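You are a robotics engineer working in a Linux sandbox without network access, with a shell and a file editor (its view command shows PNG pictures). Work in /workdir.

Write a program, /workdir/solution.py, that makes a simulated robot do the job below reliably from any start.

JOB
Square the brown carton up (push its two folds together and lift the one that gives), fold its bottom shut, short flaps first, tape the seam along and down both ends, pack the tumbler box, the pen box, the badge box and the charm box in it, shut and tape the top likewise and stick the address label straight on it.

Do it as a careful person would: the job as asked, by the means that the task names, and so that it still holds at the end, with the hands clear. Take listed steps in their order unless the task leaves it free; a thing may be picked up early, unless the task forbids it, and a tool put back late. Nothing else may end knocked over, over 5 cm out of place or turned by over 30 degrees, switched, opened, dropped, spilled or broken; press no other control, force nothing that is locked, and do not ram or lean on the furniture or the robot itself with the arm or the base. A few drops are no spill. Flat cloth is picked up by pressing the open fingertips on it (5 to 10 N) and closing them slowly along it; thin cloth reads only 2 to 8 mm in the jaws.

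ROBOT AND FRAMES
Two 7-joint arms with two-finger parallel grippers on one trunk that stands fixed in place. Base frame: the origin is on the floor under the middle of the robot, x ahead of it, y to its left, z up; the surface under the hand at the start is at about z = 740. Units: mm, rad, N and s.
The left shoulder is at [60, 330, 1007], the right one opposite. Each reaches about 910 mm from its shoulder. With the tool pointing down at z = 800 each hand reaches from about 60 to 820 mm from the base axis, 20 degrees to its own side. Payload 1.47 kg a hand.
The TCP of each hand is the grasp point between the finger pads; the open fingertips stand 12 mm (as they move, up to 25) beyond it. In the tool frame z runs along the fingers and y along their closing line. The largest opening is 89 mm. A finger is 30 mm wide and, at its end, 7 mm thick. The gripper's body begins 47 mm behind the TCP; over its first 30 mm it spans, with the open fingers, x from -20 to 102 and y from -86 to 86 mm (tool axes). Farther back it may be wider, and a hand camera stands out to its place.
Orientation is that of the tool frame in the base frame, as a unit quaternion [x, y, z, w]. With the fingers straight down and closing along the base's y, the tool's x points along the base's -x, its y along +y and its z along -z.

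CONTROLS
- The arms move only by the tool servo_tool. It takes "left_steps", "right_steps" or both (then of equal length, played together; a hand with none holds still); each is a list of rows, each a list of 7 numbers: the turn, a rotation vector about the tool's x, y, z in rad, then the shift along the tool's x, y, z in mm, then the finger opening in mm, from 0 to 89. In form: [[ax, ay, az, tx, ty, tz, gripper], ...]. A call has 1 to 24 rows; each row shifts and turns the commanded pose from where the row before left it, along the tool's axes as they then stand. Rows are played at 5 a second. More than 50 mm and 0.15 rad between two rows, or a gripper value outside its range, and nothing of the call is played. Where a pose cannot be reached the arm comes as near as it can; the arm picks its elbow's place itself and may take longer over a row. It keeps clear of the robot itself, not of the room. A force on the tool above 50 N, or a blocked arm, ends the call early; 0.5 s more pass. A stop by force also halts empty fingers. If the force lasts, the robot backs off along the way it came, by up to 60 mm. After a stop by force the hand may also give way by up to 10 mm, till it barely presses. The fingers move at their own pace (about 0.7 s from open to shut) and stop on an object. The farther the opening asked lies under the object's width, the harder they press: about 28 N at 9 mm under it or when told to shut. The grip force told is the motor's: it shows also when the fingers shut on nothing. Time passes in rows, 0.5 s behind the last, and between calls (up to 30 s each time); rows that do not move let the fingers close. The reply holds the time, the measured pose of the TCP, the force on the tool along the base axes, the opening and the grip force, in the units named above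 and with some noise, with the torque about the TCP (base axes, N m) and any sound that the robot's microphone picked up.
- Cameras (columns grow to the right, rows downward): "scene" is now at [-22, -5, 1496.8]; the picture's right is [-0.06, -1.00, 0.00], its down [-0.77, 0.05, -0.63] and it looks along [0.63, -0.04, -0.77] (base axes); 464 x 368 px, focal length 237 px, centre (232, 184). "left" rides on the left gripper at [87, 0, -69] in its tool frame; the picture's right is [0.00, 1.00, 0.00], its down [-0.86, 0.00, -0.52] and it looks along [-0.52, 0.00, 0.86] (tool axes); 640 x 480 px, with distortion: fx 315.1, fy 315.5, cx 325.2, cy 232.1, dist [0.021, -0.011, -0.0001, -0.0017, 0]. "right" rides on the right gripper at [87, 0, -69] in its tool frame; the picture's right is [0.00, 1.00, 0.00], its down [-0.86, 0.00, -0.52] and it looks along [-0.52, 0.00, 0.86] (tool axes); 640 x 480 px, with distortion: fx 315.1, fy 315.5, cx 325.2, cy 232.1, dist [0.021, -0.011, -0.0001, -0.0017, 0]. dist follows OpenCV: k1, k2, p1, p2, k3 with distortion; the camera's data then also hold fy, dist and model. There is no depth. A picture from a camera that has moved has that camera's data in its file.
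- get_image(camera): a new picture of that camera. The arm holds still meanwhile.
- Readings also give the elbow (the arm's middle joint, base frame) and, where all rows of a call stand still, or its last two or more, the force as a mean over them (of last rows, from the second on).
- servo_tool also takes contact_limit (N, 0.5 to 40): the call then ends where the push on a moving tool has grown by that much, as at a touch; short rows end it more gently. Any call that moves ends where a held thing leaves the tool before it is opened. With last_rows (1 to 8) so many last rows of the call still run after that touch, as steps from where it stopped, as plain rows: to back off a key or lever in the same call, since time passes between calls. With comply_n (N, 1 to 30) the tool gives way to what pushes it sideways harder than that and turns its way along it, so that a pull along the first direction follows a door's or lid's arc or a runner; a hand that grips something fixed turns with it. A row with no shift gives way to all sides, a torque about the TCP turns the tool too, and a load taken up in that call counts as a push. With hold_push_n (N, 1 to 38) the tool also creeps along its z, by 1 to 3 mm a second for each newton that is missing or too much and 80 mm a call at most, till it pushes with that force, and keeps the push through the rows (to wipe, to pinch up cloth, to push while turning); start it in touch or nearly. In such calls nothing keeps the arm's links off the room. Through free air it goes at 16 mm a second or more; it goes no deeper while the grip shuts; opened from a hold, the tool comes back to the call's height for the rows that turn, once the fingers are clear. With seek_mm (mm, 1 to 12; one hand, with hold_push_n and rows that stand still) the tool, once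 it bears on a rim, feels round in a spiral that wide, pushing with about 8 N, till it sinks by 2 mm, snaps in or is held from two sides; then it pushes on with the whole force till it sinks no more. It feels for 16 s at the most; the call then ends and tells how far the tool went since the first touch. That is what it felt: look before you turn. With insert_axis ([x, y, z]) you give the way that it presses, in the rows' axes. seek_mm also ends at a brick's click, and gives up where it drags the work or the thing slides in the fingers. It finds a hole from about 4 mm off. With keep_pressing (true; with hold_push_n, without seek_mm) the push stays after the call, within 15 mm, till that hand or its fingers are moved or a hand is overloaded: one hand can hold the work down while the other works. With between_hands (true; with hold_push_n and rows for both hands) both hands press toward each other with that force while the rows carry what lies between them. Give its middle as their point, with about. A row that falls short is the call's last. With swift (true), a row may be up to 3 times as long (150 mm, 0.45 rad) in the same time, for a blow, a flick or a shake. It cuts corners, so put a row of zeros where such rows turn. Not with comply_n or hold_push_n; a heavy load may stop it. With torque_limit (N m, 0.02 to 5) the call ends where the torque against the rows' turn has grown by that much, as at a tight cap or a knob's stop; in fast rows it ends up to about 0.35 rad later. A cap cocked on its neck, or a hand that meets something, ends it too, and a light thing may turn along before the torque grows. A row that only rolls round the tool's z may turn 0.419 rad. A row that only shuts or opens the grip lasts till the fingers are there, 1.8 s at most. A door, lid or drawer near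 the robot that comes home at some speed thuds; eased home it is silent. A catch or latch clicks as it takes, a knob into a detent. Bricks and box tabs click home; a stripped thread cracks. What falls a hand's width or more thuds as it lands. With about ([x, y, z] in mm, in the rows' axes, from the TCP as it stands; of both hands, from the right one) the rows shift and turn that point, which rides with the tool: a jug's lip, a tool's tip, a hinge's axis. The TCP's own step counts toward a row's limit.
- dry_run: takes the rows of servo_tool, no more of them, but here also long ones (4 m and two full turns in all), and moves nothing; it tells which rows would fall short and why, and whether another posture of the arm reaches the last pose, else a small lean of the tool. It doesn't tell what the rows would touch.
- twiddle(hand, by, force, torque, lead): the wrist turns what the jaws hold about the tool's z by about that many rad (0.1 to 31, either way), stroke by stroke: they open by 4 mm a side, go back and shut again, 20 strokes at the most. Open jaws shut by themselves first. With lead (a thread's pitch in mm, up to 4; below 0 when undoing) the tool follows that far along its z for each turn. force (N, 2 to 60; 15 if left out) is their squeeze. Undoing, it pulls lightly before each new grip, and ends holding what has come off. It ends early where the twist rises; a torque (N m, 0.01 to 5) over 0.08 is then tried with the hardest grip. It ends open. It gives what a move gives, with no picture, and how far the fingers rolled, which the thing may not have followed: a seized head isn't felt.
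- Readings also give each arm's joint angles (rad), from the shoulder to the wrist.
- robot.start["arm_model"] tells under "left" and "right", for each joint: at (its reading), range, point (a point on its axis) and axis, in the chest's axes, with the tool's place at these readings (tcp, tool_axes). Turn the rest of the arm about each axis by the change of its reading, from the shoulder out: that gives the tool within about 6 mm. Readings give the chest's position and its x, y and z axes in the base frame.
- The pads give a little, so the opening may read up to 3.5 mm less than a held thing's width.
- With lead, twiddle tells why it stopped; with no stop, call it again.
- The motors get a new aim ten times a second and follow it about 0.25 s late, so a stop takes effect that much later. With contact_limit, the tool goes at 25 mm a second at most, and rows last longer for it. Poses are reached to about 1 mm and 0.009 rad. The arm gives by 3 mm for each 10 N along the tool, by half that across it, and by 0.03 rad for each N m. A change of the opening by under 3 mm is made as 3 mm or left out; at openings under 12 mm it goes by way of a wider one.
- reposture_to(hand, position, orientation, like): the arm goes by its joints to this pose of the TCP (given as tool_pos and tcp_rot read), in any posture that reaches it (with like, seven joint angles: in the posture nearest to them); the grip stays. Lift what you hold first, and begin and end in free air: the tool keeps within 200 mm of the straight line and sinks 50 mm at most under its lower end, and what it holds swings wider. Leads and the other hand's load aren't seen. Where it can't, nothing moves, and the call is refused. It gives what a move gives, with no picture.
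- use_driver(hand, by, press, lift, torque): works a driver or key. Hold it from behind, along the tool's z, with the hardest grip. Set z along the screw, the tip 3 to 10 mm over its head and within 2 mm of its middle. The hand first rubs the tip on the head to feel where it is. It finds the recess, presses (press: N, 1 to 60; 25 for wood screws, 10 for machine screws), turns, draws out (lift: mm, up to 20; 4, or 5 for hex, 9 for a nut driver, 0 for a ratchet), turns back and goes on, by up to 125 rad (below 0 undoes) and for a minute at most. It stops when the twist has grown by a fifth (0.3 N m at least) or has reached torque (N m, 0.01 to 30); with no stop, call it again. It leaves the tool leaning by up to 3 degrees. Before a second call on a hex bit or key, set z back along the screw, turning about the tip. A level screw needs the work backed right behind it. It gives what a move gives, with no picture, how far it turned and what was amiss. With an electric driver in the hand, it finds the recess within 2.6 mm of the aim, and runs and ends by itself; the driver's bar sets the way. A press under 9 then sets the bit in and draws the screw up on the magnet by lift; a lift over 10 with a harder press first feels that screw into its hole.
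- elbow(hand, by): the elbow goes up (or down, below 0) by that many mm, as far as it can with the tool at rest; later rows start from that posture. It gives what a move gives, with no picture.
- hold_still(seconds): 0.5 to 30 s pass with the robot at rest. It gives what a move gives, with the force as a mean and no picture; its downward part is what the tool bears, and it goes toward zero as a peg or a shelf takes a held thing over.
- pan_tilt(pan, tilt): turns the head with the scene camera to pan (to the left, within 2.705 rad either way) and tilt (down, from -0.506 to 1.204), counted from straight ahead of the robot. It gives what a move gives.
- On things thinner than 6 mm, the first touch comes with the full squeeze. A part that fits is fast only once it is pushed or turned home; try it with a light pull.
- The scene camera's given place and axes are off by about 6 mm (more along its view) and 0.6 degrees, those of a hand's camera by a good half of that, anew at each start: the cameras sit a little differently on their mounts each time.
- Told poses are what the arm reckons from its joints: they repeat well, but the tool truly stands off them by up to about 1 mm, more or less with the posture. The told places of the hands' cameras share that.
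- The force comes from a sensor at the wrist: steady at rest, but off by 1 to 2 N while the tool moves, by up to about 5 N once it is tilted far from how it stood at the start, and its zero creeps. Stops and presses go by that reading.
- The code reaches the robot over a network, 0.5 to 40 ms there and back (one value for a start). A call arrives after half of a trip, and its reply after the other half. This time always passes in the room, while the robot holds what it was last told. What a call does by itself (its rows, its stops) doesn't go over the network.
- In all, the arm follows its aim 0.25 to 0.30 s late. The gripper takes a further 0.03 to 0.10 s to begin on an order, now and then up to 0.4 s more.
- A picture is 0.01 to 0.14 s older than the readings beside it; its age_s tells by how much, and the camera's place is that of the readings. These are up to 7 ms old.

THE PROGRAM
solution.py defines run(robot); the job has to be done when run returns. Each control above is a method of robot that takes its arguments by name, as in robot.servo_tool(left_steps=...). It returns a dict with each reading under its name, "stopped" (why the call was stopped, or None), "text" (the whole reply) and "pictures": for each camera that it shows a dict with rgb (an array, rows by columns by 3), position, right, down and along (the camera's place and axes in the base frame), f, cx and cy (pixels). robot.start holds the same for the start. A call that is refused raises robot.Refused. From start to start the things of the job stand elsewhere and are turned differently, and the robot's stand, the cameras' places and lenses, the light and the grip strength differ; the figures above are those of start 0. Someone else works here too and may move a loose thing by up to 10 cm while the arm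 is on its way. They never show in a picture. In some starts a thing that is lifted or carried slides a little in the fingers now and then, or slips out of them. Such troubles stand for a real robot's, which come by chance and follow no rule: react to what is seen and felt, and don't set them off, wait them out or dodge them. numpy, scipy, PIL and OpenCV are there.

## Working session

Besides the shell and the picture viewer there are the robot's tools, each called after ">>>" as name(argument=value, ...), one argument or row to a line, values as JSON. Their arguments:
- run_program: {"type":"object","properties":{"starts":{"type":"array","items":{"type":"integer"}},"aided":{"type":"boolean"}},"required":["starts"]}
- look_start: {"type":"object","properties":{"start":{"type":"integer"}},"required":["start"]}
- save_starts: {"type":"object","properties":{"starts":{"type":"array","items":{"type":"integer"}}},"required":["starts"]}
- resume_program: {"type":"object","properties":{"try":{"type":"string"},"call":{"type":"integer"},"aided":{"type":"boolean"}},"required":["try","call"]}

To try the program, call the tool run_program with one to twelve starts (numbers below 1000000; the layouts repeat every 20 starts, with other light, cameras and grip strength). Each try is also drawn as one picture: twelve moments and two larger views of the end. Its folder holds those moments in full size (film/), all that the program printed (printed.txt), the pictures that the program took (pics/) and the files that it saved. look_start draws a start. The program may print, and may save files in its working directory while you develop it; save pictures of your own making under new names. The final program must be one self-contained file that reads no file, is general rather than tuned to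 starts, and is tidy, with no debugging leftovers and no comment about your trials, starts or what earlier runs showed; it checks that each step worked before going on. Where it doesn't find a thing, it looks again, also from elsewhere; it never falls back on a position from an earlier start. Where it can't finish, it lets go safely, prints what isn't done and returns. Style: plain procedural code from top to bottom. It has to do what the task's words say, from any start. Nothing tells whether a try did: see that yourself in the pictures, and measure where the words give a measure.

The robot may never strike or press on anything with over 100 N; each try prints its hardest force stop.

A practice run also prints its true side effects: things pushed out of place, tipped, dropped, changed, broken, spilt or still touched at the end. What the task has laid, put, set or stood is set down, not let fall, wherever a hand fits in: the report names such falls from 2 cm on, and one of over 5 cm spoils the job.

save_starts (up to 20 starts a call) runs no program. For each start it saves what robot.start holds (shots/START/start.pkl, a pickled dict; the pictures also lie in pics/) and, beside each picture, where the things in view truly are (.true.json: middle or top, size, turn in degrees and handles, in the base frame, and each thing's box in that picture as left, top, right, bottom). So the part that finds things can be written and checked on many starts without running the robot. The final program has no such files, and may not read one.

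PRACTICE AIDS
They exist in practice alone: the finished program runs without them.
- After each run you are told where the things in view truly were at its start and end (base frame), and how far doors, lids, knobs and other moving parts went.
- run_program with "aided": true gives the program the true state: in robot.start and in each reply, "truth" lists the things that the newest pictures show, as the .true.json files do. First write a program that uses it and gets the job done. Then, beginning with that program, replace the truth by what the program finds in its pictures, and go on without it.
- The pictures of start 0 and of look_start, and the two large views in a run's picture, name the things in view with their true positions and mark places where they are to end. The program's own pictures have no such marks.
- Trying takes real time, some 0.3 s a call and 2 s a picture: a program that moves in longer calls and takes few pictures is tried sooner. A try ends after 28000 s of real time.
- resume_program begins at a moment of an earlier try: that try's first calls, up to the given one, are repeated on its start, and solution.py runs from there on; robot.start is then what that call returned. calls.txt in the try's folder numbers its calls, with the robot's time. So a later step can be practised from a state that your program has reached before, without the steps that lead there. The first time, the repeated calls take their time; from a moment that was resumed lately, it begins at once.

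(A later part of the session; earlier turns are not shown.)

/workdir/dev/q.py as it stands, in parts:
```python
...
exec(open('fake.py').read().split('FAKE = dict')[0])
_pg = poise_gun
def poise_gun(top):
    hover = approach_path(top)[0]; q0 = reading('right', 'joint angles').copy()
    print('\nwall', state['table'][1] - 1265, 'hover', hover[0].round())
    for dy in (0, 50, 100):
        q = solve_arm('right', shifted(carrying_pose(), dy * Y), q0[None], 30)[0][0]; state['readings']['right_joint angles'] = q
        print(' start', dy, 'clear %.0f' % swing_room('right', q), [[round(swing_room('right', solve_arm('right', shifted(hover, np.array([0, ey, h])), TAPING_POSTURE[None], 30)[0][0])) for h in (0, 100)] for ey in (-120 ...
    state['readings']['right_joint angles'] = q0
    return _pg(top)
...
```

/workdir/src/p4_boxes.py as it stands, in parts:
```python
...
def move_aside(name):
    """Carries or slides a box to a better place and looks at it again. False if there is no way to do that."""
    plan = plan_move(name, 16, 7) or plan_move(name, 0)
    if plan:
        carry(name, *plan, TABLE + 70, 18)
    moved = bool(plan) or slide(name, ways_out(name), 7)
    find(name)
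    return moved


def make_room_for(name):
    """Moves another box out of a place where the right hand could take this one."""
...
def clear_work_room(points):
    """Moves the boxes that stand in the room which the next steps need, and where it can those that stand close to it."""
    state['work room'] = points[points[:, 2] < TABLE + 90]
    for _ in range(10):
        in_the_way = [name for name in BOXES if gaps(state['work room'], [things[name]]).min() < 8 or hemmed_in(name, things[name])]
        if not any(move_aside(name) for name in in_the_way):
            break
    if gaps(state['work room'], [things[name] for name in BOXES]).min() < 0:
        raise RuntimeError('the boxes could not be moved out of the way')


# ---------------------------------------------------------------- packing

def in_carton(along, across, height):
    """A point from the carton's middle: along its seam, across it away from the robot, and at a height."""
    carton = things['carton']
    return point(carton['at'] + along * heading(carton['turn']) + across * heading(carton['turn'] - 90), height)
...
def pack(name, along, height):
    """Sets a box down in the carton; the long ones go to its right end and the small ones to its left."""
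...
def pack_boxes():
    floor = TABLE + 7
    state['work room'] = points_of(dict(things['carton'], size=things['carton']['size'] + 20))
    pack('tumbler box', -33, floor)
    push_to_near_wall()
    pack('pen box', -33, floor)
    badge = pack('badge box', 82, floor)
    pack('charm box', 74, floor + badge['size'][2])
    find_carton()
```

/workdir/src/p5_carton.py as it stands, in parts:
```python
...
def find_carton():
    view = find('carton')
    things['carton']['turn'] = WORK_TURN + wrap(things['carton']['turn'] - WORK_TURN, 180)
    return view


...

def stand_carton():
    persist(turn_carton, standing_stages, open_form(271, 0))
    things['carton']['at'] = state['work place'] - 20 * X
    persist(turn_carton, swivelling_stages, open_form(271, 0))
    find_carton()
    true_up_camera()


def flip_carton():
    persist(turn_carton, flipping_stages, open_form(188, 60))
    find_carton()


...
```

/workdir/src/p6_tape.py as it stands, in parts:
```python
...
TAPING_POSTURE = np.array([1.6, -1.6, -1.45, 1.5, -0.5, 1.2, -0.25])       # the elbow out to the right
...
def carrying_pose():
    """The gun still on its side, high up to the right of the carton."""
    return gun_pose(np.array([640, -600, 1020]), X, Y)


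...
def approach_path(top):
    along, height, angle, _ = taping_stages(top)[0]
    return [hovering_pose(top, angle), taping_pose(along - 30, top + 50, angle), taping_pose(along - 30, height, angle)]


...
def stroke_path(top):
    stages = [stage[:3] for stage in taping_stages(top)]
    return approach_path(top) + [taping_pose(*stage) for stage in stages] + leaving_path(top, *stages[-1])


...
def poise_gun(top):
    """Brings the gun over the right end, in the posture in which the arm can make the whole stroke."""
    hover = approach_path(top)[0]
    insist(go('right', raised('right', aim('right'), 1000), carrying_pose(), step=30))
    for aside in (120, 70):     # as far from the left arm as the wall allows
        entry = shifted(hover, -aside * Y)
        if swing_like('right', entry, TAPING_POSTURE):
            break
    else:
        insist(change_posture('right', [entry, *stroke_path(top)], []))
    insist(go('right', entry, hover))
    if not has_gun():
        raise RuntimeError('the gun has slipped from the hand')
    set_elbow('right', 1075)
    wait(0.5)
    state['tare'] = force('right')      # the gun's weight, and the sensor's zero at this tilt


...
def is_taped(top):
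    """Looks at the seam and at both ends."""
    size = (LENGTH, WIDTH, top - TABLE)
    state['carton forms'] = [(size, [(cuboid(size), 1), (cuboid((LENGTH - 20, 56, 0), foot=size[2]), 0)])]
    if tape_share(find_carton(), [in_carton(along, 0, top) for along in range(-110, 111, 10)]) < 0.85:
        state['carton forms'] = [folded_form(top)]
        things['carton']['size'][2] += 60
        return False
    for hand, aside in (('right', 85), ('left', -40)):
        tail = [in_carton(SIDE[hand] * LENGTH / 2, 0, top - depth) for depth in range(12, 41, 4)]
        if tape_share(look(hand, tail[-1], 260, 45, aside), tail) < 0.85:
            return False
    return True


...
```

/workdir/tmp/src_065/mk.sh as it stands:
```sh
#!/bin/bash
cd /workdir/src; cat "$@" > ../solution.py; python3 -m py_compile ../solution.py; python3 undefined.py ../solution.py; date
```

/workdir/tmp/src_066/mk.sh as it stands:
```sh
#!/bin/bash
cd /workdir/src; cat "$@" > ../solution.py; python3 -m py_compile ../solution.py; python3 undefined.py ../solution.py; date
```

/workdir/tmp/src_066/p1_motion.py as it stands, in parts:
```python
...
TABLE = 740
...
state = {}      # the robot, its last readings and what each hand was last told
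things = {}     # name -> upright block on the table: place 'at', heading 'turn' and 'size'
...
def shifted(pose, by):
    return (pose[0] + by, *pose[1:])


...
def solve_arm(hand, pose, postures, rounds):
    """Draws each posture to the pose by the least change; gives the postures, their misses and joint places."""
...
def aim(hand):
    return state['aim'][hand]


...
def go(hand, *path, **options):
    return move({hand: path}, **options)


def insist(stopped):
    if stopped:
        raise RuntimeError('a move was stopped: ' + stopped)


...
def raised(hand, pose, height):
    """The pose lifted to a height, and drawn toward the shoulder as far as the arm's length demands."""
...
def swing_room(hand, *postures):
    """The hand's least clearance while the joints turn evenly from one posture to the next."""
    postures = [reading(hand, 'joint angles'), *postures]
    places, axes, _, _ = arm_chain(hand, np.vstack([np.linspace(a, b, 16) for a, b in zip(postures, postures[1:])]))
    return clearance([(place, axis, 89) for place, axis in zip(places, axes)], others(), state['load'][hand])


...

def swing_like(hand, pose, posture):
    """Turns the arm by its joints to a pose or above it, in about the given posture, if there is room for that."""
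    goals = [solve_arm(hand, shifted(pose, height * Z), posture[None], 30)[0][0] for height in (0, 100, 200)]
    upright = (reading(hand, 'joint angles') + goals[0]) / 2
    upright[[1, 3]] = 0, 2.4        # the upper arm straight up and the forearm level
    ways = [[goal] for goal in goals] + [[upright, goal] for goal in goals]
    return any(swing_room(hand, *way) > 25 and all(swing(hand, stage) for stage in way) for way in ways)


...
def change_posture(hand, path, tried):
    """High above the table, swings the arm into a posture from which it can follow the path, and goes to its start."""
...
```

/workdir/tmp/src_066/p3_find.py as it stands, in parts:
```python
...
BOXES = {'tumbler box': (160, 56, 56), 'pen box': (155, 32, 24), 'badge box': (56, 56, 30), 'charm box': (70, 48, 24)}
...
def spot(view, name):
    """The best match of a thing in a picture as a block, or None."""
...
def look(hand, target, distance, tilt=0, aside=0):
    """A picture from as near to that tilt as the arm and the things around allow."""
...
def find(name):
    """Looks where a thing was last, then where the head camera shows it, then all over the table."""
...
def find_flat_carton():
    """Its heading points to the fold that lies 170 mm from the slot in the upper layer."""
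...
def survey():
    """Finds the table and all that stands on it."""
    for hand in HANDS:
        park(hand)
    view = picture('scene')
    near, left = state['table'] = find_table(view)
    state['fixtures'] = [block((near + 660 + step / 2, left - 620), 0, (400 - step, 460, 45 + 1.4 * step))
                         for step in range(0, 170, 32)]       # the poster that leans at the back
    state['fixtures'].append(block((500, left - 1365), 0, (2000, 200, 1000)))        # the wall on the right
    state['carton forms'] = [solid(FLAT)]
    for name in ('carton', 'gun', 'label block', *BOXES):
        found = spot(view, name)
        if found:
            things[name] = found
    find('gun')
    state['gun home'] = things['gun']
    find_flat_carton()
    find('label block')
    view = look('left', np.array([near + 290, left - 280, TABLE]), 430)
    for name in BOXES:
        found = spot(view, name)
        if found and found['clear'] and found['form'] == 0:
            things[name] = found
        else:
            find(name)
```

```bash
cd /workdir/dev; cat fake.py | head -150; cat all.sh many.sh
```

```text
exec(open('world.py').read())
import copy, traceback
REAL = dict(globals())
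class Kin:
    class Refused(Exception): pass
    def __init__(s, start):
        s.start = start; s.q = {h: np.array(start[h + '_joint angles'], float)[None] for h in HANDS}; s.w = {h: 89 for h in HANDS}; s.t = 0; s.cmd = {}
    def reply(s):
        r = {'stopped': None, 'text': '', 'clock': s.t}
        for h in HANDS:
            p, a, j, _ = arm_chain(h, s.q[h])
            r.update({h + '_tool_pos': p[0], h + '_tcp_rot': Rotation.from_matrix(a[0]).as_quat(), h + '_joint angles': s.q[h][0], h + '_elbow': j[0, 3],
                      h + '_contact_force': np.zeros(3), h + '_width': s.w[h], h + '_finger_force': 20})
        return r
    def servo_tool(s, left_steps=None, right_steps=None, **k):
        for h, rows in (('left', left_steps), ('right', right_steps)):
            if not rows: continue
            assert len(rows) <= 24
            p, a, _, _ = arm_chain(h, s.q[h]); p, a = p[0], a[0]
            for r in rows:
                assert np.linalg.norm(r[:3]) <= 0.15 and np.linalg.norm(r[3:6]) <= 50 and 0 <= r[6] <= 89, r
                p = p + a @ r[3:6]; a = a @ Rotation.from_rotvec(r[:3]).as_matrix(); s.w[h] = r[6]
                s.q[h], miss, _ = solve_arm(h, (p, a), s.q[h], 4)
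        s.t += 0.2 * len(left_steps or right_steps) + 0.6
        return s.reply()
    def elbow(s, hand, by): return s.reply()
    def dry_run(s, **k):
        rows = list(k.values())[0]; r = np.array(rows); assert 0 < len(rows) <= 24 and np.linalg.norm(r[:, :3], axis=1).sum() < 12 and np.linalg.norm(r[:, 3:6], axis=1).sum() < 3900
        return {"text": ""}
    def hold_still(s, seconds): s.t += seconds; return s.reply()
    def reposture_to(s, hand, position, like, orientation): s.q[hand] = np.array(like)[None]; s.t += 4; print('P' + hand[0], end=' '); return s.reply()
_move = move
def move(paths, *a, **k):
    r = _move(paths, *a, **k)
    if r: print('[%s: %s]' % ('<'.join(f.name for f in traceback.extract_stack()[-2:-6:-1] if f.name != 'go'), r), end=' ')
    return r
_cp = change_posture
def change_posture(*a):
    n = len(a[2]); r = _cp(*a)
    if len(a[2]) == n: r0, r = r, 'no posture'
    else: r0 = r
    if r and 'no posture' in r: print('[%s: %s]' % ('<'.join(f.name for f in traceback.extract_stack()[-3:-6:-1]), r), end=' ')
    if r and 'no posture' in r and os.environ.get('V'):
        hand, path, _ = a; print('\n  at', aim(hand)[0], reading(hand, 'joint angles'), 'clear now %.0f' % clearance([aim(hand)], others(), state['load'][hand]), 'to', path[0][0], len(path))
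        height = max(TABLE + max(170, things['carton']['size'][2]) + 100, TABLE + 100 + np.linalg.norm(np.reshape(state['load'][hand], (-1, 3)), axis=1).max(initial=0))
        print('  path alone %.2f' % max(postures_for(hand, path, 200)[1], default=-9))
        for entry in [raised(hand, path[0], height), raised(hand, (np.array([380, 400 * SIDE[hand], height]), *path[0][1:]), height)]:
            q, sc = postures_for(hand, way_over(hand, entry, path[0]) + path[1:]); print('  entry', entry[0], len(q), (sc > 0.05).sum(), 'best %.2f' % max(sc, default=-9), 'swing', sorted(round(swing_room(hand, x)) for x in q[sc > 0.05])[-4:])
    return r0
def picture(c): return None
def spot(view, name): return dict(copy.deepcopy(things[name]), clear=True, form=0) if name != 'carton' else dict(things[name], size=np.array(state['carton forms'][0][0], float), clear=True, form=0)
def find_flat_carton():
    if 'goal' in state: things['carton'] = state.pop('goal')
    state['carton forms'] = [solid(FLAT)]; find('carton')
_pd = plan_drag
def plan_drag(c): w, p = _pd(c); state['goal'] = w[-1]; print('drag', end=' '); return w, p
def holds(h, w): return True
def has_gun(): return True
_sl = swing_like
def swing_like(*a):
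    r = _sl(*a)
    if not r: print('[no room<%s]' % sys._getframe(1).f_code.co_name, reading(a[0], 'joint angles'), aim(a[0])[0].round(), [round(swing_room(a[0], solve_arm(a[0], shifted(a[1], h * Z), a[2][None], 30)[0][0])) for h in (0, 100, 200)], end=' ')
    return r
def push_on(*a): return PUSH if sys._getframe(1).f_code.co_name == 'roll' else 0
def tape_share(*a): return 1
def sample(*a): return np.array([99])
def coloured(*a): return 0
def match(view, name, shapes, at, turns): return dict(at=at, turn=turns[0], seen=1, shape=0)
def bear_down(h, pose, n): go(h, pose); return 0
def lower(h, pose): go(h, pose); return 0
def force(h):
    n = sys._getframe(1).f_code.co_name, sys._getframe(2).f_code.co_name
    return -5 * heading(things['carton']['turn']) if 'raise_fold' in n else 10 * SIDE[h] * Y if 'turn_carton' in n else np.zeros(3)
def survey():
    [park(h) for h in HANDS]; state['gun home'] = things['gun']
def check_tape_runs(): pass
_tre = touch_right_end
def touch_right_end(top): _tre(top); return 0
def label_on_carton(): look('right', in_carton(0, 0, UPRIGHT), 280); return dict(at=in_carton(0, 41, TABLE), turn=things['carton']['turn'])
_carry = carry
def carry(name, hand, *a): print('%s:%s' % (hand[0], name[:3]), *([a[0], a[1]['at'][:2], round(a[1]['turn'])] if os.environ.get('B') else []), end=' '); return _carry(name, hand, *a)
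_begin = begin
FAKE = dict(globals())
for s in map(int, sys.argv[1:]):
    DROOP = 12 * (s % 2); begin = _begin
    globals().update({n: REAL[n] for n in ('picture', 'spot', 'sample', 'coloured', 'match')}); world(s); globals().update({n: FAKE[n] for n in ('picture', 'spot', 'sample', 'coloured', 'match')}); t0 = time.time(); k = Kin(state['robot'].start); state['robot'] = k; state['readings'].update(k.reply()); state['aim'] = {h: (*measured(h)[:2], 89) for h in HANDS}
    for key in ('gun home', 'roller at', 'goal', 'carton held'): state.pop(key, None)
    def begin(r): pass
    print(s, end=': '); run(k); print('   sim %.0f cpu %.0f' % (k.t, time.time() - t0), flush=True)
#!/bin/bash
cd /workdir/dev; export OMP_NUM_THREADS=1; (python3 fake.py 0 1 2 3 4 5 6 7 8 9 > ../tmp/f0.txt 2>&1 &  python3 fake.py 10 11 12 13 14 15 16 17 18 19 > ../tmp/f1.txt 2>&1; wait); cat ../tmp/f0.txt ../tmp/f1.txt | sed 's/The carton is packed, taped and labelled./OK/; s/Not done.*//; s/the \(left\|right\) arm/\1/g; s/change_posture/cp/g' | grep -v "^   sim" | cut -c1-400
#!/bin/bash
# usage: many.sh first last
cd /workdir/dev; export OMP_NUM_THREADS=1
(python3 fake.py $(seq $1 2 $2) > ../tmp/f0.txt 2>&1 & python3 fake.py $(seq $(($1+1)) 2 $2) > ../tmp/f1.txt 2>&1; wait)
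cat ../tmp/f0.txt ../tmp/f1.txt | grep -v "^   sim" | sed 's/The carton is packed, taped and labelled./OK/; s/Not done.*//; s/the \(left\|right\) arm/\1/g; s/change_posture/cp/g; s/P[lr] //g' > ../tmp/many.txt
grep -c OK ../tmp/many.txt; grep -v "OK$" ../tmp/many.txt | cut -c1-400
```

```bash
cd /workdir/runs/068_start206; grep -n -B12 -A6 "fell short" log.txt | cut -c1-220 | head -70
```

```text
6-8 SPOT v01 label block [730.  223.5] 177.4 form 0 clear 
7-8 SPOT v01 tumbler box [742.6 348.7] -4.3 form 0 clear true [744.0, 351.0, 768.0] 173.0
8-8 SPOT v01 pen box [645.8 121.2] 181.0 form 0 clear true [644.0, 120.0, 752.0] -2.0
9-8 SPOT v01 badge box [558.2 221.8] 73.9 form 0 clear true [557.0, 224.0, 755.0] 156.0
10-8 SPOT v01 charm box [799.   15.9] 120.4 form 0 UNCLEAR true [797.0, 14.0, 752.0] -64.0
11-13 travel<look r [ 560 -476 1031] F[-0.4 -0.4 -0.2] w88.8  
12-13 SPOT v02 gun [ 608.4 -499.9] -11.4 form 0 clear true [605.0, -498.0, 769.0] -12.0
13-17 travel<look r [ 544 -145 1054] F[ 0.  -0.4 -0.2] w88.8  
14-17 SPOT v03 carton [ 585.3 -129.1] 79.2 form 0 clear 
15-21 travel<look l [608 243 976] F[0.  0.4 0. ] w88.8  
16-21 SPOT v04 label block [733.5 221.8] -0.8 form 0 clear true [732.0, 224.0, 785.0] -92.0
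17-26 travel<park r [ 330 -579 1020] F[-0.1  0.   0. ] w88.8  
18:27 change_posture<change_posture l [608 243 976] F[-0.2  0.   0.4] w88.8  STOP the left arm fell short
19-27    joints [[0.56, 0.02, -0.21, 2.31, 1.38, -0.15, -1.25]] [array([ 608.1,  242.8, 1010. ])] ]
20-30 change_posture<change_posture l [ 636  199 1072] F[-0.3 -0.1  0. ] w88.8  
21-30 POSTURE left [ 0.6  0.  -0.2  2.3  1.4 -0.1 -1.3] [ 0.5  0.1 -0.3  1.8  0.   0.9 -0. ] 
22-30 SPOT v05 tumbler box [744.6 348.9] -6.7 form 0 clear true [744.0, 351.0, 768.0] 173.0
23-30 SPOT v05 pen box [647.  117.3] -1.4 form 0 clear true [644.0, 120.0, 752.0] -2.0
24-30 SPOT v05 badge box [559.  221.3] 66.0 form 0 clear true [557.0, 224.0, 755.0] 156.0
--
190-375 == bear_down left 24
191-377 bear_down<hold_beside_seam l [ 549 -115  955] F[0.5 0.3 2.4] w30.0  
192-377 bear_down<hold_beside_seam l [ 549 -115  955] F[-1.3  3.2 11.6] w30.0  
193-378 bear_down<hold_beside_seam l [ 550 -115  955] F[-3.7  6.8 22. ] w30.8  
194-379 bear_down<hold_beside_seam l [ 550 -115  955] F[-3.8  6.7 22.8] w30.8  
195-379    -> bear_down -0.0
196-379 == roll -1.9127028726881532
197-381 roll<run_tape r [ 507 -209 1131] F[ 1.3 -0.4  0.4] w22.1 g25 | l [ 549.7 -115.1  954.6] F[-3.4  6.5 22.9] T[ 0.3  3.2 -2.7] : rip 
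198-382 roll<run_tape r [ 507 -210 1131] F[ 0.8 -0.9  4.5] w22.1 g25 | l [ 549.6 -115.1  954.6] F[-3.3  6.4 22.7] T[ 0.2  3.1 -3. ]  
199-384 roll<run_tape r [ 485 -168 1130] F[ 1.3 -1.   4. ] w22.1 g25 | l [ 549.7 -115.2  954.6] F[-3.2  6.4 22.8] T[ 0.3  3.1 -2.5] : rip 
200-387 roll<run_tape r [ 463 -127 1125] F[ 1.3 -1.4  5.7] w22.1 g25 | l [ 549.7 -115.2  954.6] F[-3.4  6.3 22.7] T[ 0.2  3.1 -2.6] : rip 
201-388 roll<run_tape r [ 449 -102 1120] F[ 1.5 -1.8  5.7] w22.1 g25 | l [ 549.7 -115.2  954.6] F[-3.4  6.3 22.6] T[ 0.1  3.1 -2.4] : rip 
202:389 roll<run_tape r [ 449 -101 1119] F[ 1.4 -1.8  5.5] w22.1 g25 | l [ 549.7 -115.2  954.6] F[-3.4  6.2 22.7] T[ 0.3  3.2 -2.5]  STOP the right arm fell short
203-389    joints [[1.79, 2.05, -2.52, 2.43, 1.68, 1.71, -1.03]] [array([ 424.3,  -46.7, 1096.5])] ]
204:389 RAISED roll RuntimeError('a move was stopped: the right arm fell short') 
205:389 RAISED run_tape RuntimeError('a move was stopped: the right arm fell short') 
206-389 == lift_gun 928.5
207-390 back_off<lift_gun r [ 449 -101 1120] F[ 1.2 -1.6  4.2] w22.1 g24  
208-391 back_off<lift_gun r [ 451 -104 1135] F[ 0.7 -0.8 -4.2] w22.1 g25  
209:393 lift_gun<tape_seam r [ 604 -380 1116] F[ 0.7 -0.4 -4.3] w22.1 g25 : snap STOP the right arm fell short
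210-393    joints [[1.24, 1.26, -2.15, 2.18, 1.8, 1.53, -1.66]] [array([ 599.4, -376.6, 1188.7])] ]
211-heard: snap
212-393 == lay_gun_down
213-393 SWING right [ 1.2  1.3 -2.2  2.2  1.8  1.5 -1.7] [ 1.2  1.3 -2.2  2.2  1.8  1.5 -1.7] False
214-401 change_posture<change_posture r [ 560 -508  999] F[ 0.6 -0.4 -4.4] w22.1 g24  
215-401 POSTURE right [ 1.2  1.3 -2.2  2.2  1.8  1.5 -1.7] [ 1.  -0.6 -1.3  2.4 -1.2  0.3 -2.5] 
--
701-1189 travel<look r [ 562 -483  896] F[ 0.3 -0.4 -0.8] w88.8  
702-1189 == tape_share
703-1189    -> tape_share 1.0
704-1192 travel<look l [449  23 883] F[0.3 0.  0.5] w88.8  
705-1192 == tape_share
706-1192    -> tape_share 1.0
707-1192    -> is_taped True
708-1192 == centre_carton 845.5
709-1193 == stick_label
710-1193 == take_label
711-1197 travel<look l [611 240 974] F[-0.6  0.6  0.1] w88.8  
712-1197 SPOT v49 label block [733.8 221.9] 179.2 form 0 clear true [732.0, 224.0, 785.0] -92.0
713:1199 take_posture<take_label l [612 240 987] F[-0.3  0.7  0.3] w88.8  STOP the left arm fell short
714-1199    joints [[-2.14, 0.02, 2.45, 2.41, 0.8, -0.16, -0.7]] [array([ 611.7,  241.4, 1020. ])] ]
715-1204 SWING left [-2.1  0.   2.5  2.4  0.8 -0.2 -0.7] [ 0.5 -0.  -0.2  2.5 -2.8  0.9  1.3] True
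716-1206 travel<take_label l [616 223 830] F[-0.9  0.5  0.5] w23.5  
717-1208 take_label<stick_label l [666 222 830] F[-0.4  0.7  0.2] w23.5  
718-1210 set_jaws<take_label l [666 222 831] F[-0.9  0.6  2.1] w0.3  
719-1212 take_label<stick_label l [665 223 879] F[-0.4  0.5  0.2] w0.3  
```

```bash
cd /workdir/src; cp -r /workdir/src /workdir/tmp/src_068
python3 - <<'E'
import re
def sub(f, a, b):
    s = open(f).read(); assert s.count(a) == 1, (f, a, s.count(a)); open(f, 'w').write(s.replace(a, b))
sub('p3_find.py', '''def survey():
''', '''def look_at_boxes():
    near, left = state['table']
    return look('left', np.array([near + 290, left - 280, TABLE]), 430)


def review_boxes():
    """Whether a box on the table shows elsewhere than where it was last seen; such a one is found anew."""
    view = look_at_boxes()
    seen = {name: spot(view, name) for name in BOXES if name in things}
    moved = {name: found for name, found in seen.items()
             if found and found['clear'] and np.linalg.norm(found['at'] - things[name]['at']) > 15}
    things.update(moved)
    for name in moved:
        find(name)
    return bool(moved)


def survey():
''')
sub('p3_find.py', '''    view = look('left', np.array([near + 290, left - 280, TABLE]), 430)
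    for name in BOXES:''', '''    view = look_at_boxes()
    for name in BOXES:''')
sub('p4_boxes.py', '''    find(name)
    return moved
''', '''    find(name)
    if plan and np.linalg.norm(things[name]['at'] - plan[2]['at']) > 20:
        review_boxes()
    return moved
''')
sub('p4_boxes.py', '''        raise RuntimeError('the boxes could not be moved out of the way')
''', '''        raise RuntimeError('the boxes could not be moved out of the way')


def keep_work_room():
    """Someone may have put a box into that room meanwhile."""
    if review_boxes():
        clear_work_room(state['work room'])
''')
sub('p4_boxes.py', '''        find_carton()
        find(name)
    raise''', '''        find_carton()
        find(name)
        review_boxes()
    raise''')
sub('p4_boxes.py', '''    pack('tumbler box', -33, floor)
''', '''    review_boxes()
    pack('tumbler box', -33, floor)
''')
sub('p5_carton.py', '''                break
            find_flat_carton()
''', '''                break
            review_boxes()
            find_flat_carton()
''')
sub('p5_carton.py', '''def stand_carton():
''', '''def stand_carton():
    keep_work_room()
''')
sub('p5_carton.py', '''def flip_carton():
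''', '''def flip_carton():
    keep_work_room()
''')
sub('p1_motion.py', '''def swing_like(hand, pose, posture):
    """Turns the arm by its joints to a pose or above it, in about the given posture, if there is room for that."""
    goals = [solve_arm(hand, shifted(pose, height * Z), posture[None], 30)[0][0] for height in (0, 100, 200)]
''', '''def posture_like(hand, pose, posture):
    return solve_arm(hand, pose, posture[None], 30)[0][0]


def swing_like(hand, pose, posture):
    """Turns the arm by its joints to a pose or above it, in about the given posture, if there is room for that."""
    goals = [posture_like(hand, shifted(pose, height * Z), posture) for height in (0, 100, 200)]
''')
sub('p6_tape.py', '''    for aside in (120, 70):     # as far from the left arm as the wall allows
        entry = shifted(hover, -aside * Y)
        if swing_like('right', entry, TAPING_POSTURE):
            break
    else:
        insist(change_posture('right', [entry, *stroke_path(top)], []))
''', '''    for aside in (120, 90, 60):     # as far from the left arm as the wall allows
        entry = shifted(hover, -aside * Y)
        if swing_room('right', posture_like('right', entry, TAPING_POSTURE)) > 35:
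            break
    if not swing_like('right', entry, TAPING_POSTURE):
        insist(change_posture('right', [entry, *stroke_path(top)], []))
''')
E
./mk.sh p[1-8]_*.py; python3 undefined.py ../solution.py x; cat ../dev/world.py; grep -n "SWING" ../runs/068_start206/log.txt | head
```

```text
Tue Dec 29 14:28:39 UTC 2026
unused ['run']
exec(open('off.py').read())
def world(s):
    v = load(s); T = truth(s % 20); near, left = state['table'] = np.array(state['table']) + (s >= 20) * np.random.default_rng(s + 999).normal(0, 6, 2)
    for h in HANDS: state['readings'][h + '_tool_pos'] = [330, 520 * SIDE[h] - 60, 1020]
    state['fixtures'] = [block((near + 660 + step / 2, left - 620), 0, (400 - step, 460, 45 + 1.4 * step)) for step in range(0, 170, 32)]
    for n in BOXES: things[n] = dict(block(T[n]['centre'], T[n]['yaw'], BOXES[n]), form=0)
    c = T.get('brown carton'); things['carton'] = block(np.array(c['centre']) + 85 * heading(c['yaw']), c['yaw'] + 180, FLAT) if c else spot(v, 'carton')
    if not c: things['carton']['turn'] = 90 + wrap(things['carton']['turn'] - 90, 180)
    c = T.get('address label') or T['label block']; things['label block'] = block(c['centre'], c['yaw'] + 90, (117, 104, 92))
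    things['gun'] = block((678, -653), -4, (310, 126, 60)) if s % 20 == 3 else spot(v, 'gun')
    if s % 20 == 9: things['gun'] = block((570, -680), 0, (310, 126, 60))
    state['fixtures'].append(block((500, left - 1365), 0, (2000, 200, 1000)))
    if s >= 20:
        g = np.random.default_rng(s)
        for n, t in things.items(): t['at'] = t['at'] + np.r_[g.normal(0, 4.5, 2), 0]; t['turn'] += g.normal(0, 0.8)
    state['gun home'] = things['gun']
129:294 SWING left [ 0.1 -1.1 -0.5  2.7 -0.4  1.1 -1.2] [ 0.7  0.2  0.2  1.8  0.2  0.7 -0.4] True
142:313 SWING right [ 0.5 -0.2 -0.7  2.2 -0.2  0.7  0.1] [-0.7 -0.4  0.   2.5  0.9  0.6  1.8] True
150:329 SWING right [-0.8 -0.4  0.1  2.5  0.9  0.6  1.8] [-0.5  0.5 -0.5  0.9  1.4  2.  -0.5] True
213:393 SWING right [ 1.2  1.3 -2.2  2.2  1.8  1.5 -1.7] [ 1.2  1.3 -2.2  2.2  1.8  1.5 -1.7] False
253:452 SWING left [-1.2  1.2  1.7  2.5 -0.3  0.3 -1.1] [ 0.7  0.2  0.2  1.8  0.1  0.7 -0.3] True
268:473 SWING right [ 0.7 -0.3 -1.   2.1 -0.3  0.7  0.2] [-0.7 -0.4  0.   2.5  0.9  0.6  1.8] True
276:485 SWING right [-0.7 -0.4  0.1  2.5  0.9  0.6  1.8] [-0.7 -0.4  0.1  2.5  0.9  0.6  1.8] False
277:489 SWING right [-0.7 -0.4  0.1  2.5  0.9  0.6  1.8] [ 1.5 -0.9 -1.5  1.5  0.2  1.2 -0.2] True
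351:577 SWING right [ 1.4 -1.1 -1.   2.1 -1.4  1.   0. ] [-0.7 -0.4  0.   2.5  0.9  0.6  1.8] True
583:1025 SWING left [ 0.5 -1.3 -0.7  2.7 -0.7  1.3 -0.9] [ 0.8  0.2  0.1  1.8  0.1  0.6 -0.3] True
```

```bash
cd /workdir/dev; python3 - <<'E'
s = open('fake.py').read()
if 'ROOMS' not in s:
    s = s.replace("_begin = begin\n", """_pg = poise_gun
def poise_gun(top):
    if os.environ.get('ROOMS'):
        go('right', raised('right', aim('right'), 1000), carrying_pose(), step=30); h = approach_path(top)[0]
        print('ROOMS', [round(swing_room('right', posture_like('right', shifted(h, -a * Y), TAPING_POSTURE))) for a in (120, 90, 60)], end=' ')
    return _pg(top)
_begin = begin
""")
    open('fake.py', 'w').write(s)
E
time ROOMS=1 ./all.sh | sed 's/P[lr] //g'
```

```text
0: drag r:bad l:cha ROOMS [118, 124, 124] l:tum r:tum r:pen r:bad r:cha ROOMS [110, 130, 126] OK
1: drag l:pen ROOMS [130, 130, 126] l:tum r:tum r:pen r:bad r:cha ROOMS [128, 130, 126] OK
2: ROOMS [69, 97, 125] l:tum r:tum l:pen r:pen r:bad r:cha r:cha ROOMS [63, 89, 113] OK
3: drag l:pen ROOMS [124, 124, 124] l:pen l:tum r:tum r:pen r:bad r:cha r:cha ROOMS [130, 130, 126] OK
4: ROOMS [124, 124, 124] r:tum l:pen r:pen l:bad r:bad r:cha ROOMS [130, 130, 126] OK
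5: drag ROOMS [80, 107, 126] l:tum r:tum r:pen r:bad l:cha r:cha ROOMS [68, 93, 117] OK
6: l:pen [travel<fold_long_flaps<persist: right fell short] ROOMS [12, 40, 65] l:tum r:tum r:pen r:bad l:cha r:cha ROOMS [0, 26, 51] [take_posture<take_label<stick_label: left fell short] OK
7: ROOMS [119, 124, 124] l:tum r:tum r:pen r:bad r:cha ROOMS [110, 130, 126] OK
8: l:pen ROOMS [24, 51, 76] l:tum r:tum r:pen r:bad r:cha ROOMS [13, 38, 63] [take_posture<take_label<stick_label: left fell short] OK
9: ROOMS [115, 115, 115] r:tum r:pen r:bad l:cha r:cha ROOMS [130, 130, 126] OK
10: l:pen ROOMS [50, 79, 107] l:tum r:tum r:pen r:bad r:cha ROOMS [42, 67, 92] [cp<cp<travel: left fell short] OK
11: drag ROOMS [111, 127, 126] l:tum r:tum r:pen l:bad r:bad r:cha ROOMS [103, 130, 126] OK
12: r:cha ROOMS [124, 124, 124] l:tum r:tum r:pen r:bad r:cha ROOMS [130, 130, 126] [take_posture<take_label<stick_label: left fell short] [cp<cp<travel: left fell short] OK
13: l:tum r:pen ROOMS [124, 124, 124] r:tum r:pen r:bad r:cha ROOMS [130, 130, 126] OK
14: drag l:pen [cp<cp<travel: right fell short] ROOMS [130, 130, 126] l:tum r:tum r:pen r:bad l:cha r:cha ROOMS [121, 130, 126] OK
15: drag r:pen ROOMS [50, 78, 106] l:tum r:tum r:pen r:bad r:cha ROOMS [42, 67, 92] OK
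16: l:bad ROOMS [124, 124, 124] l:tum r:tum r:pen r:bad r:cha r:cha ROOMS [130, 130, 126] OK
17: [cp<cp<travel: left fell short] ROOMS [124, 124, 124] r:tum r:pen r:bad l:cha r:cha ROOMS [130, 130, 126] OK
18: drag l:pen ROOMS [39, 68, 93] l:tum r:tum l:pen r:pen l:bad r:bad r:cha ROOMS [29, 55, 80] OK
19: [cp<cp<travel: right fell short] ROOMS [121, 130, 126] l:tum r:tum l:pen r:pen r:bad l:cha r:cha ROOMS [110, 130, 126] OK
real	4m52.925s
user	9m30.155s
sys	0m0.263s
```

```bash
cd /workdir/src; ./mk.sh p[1-8]_*.py d0_debug.py
```

```text
undefined Spy line 2075
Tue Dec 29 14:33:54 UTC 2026
```

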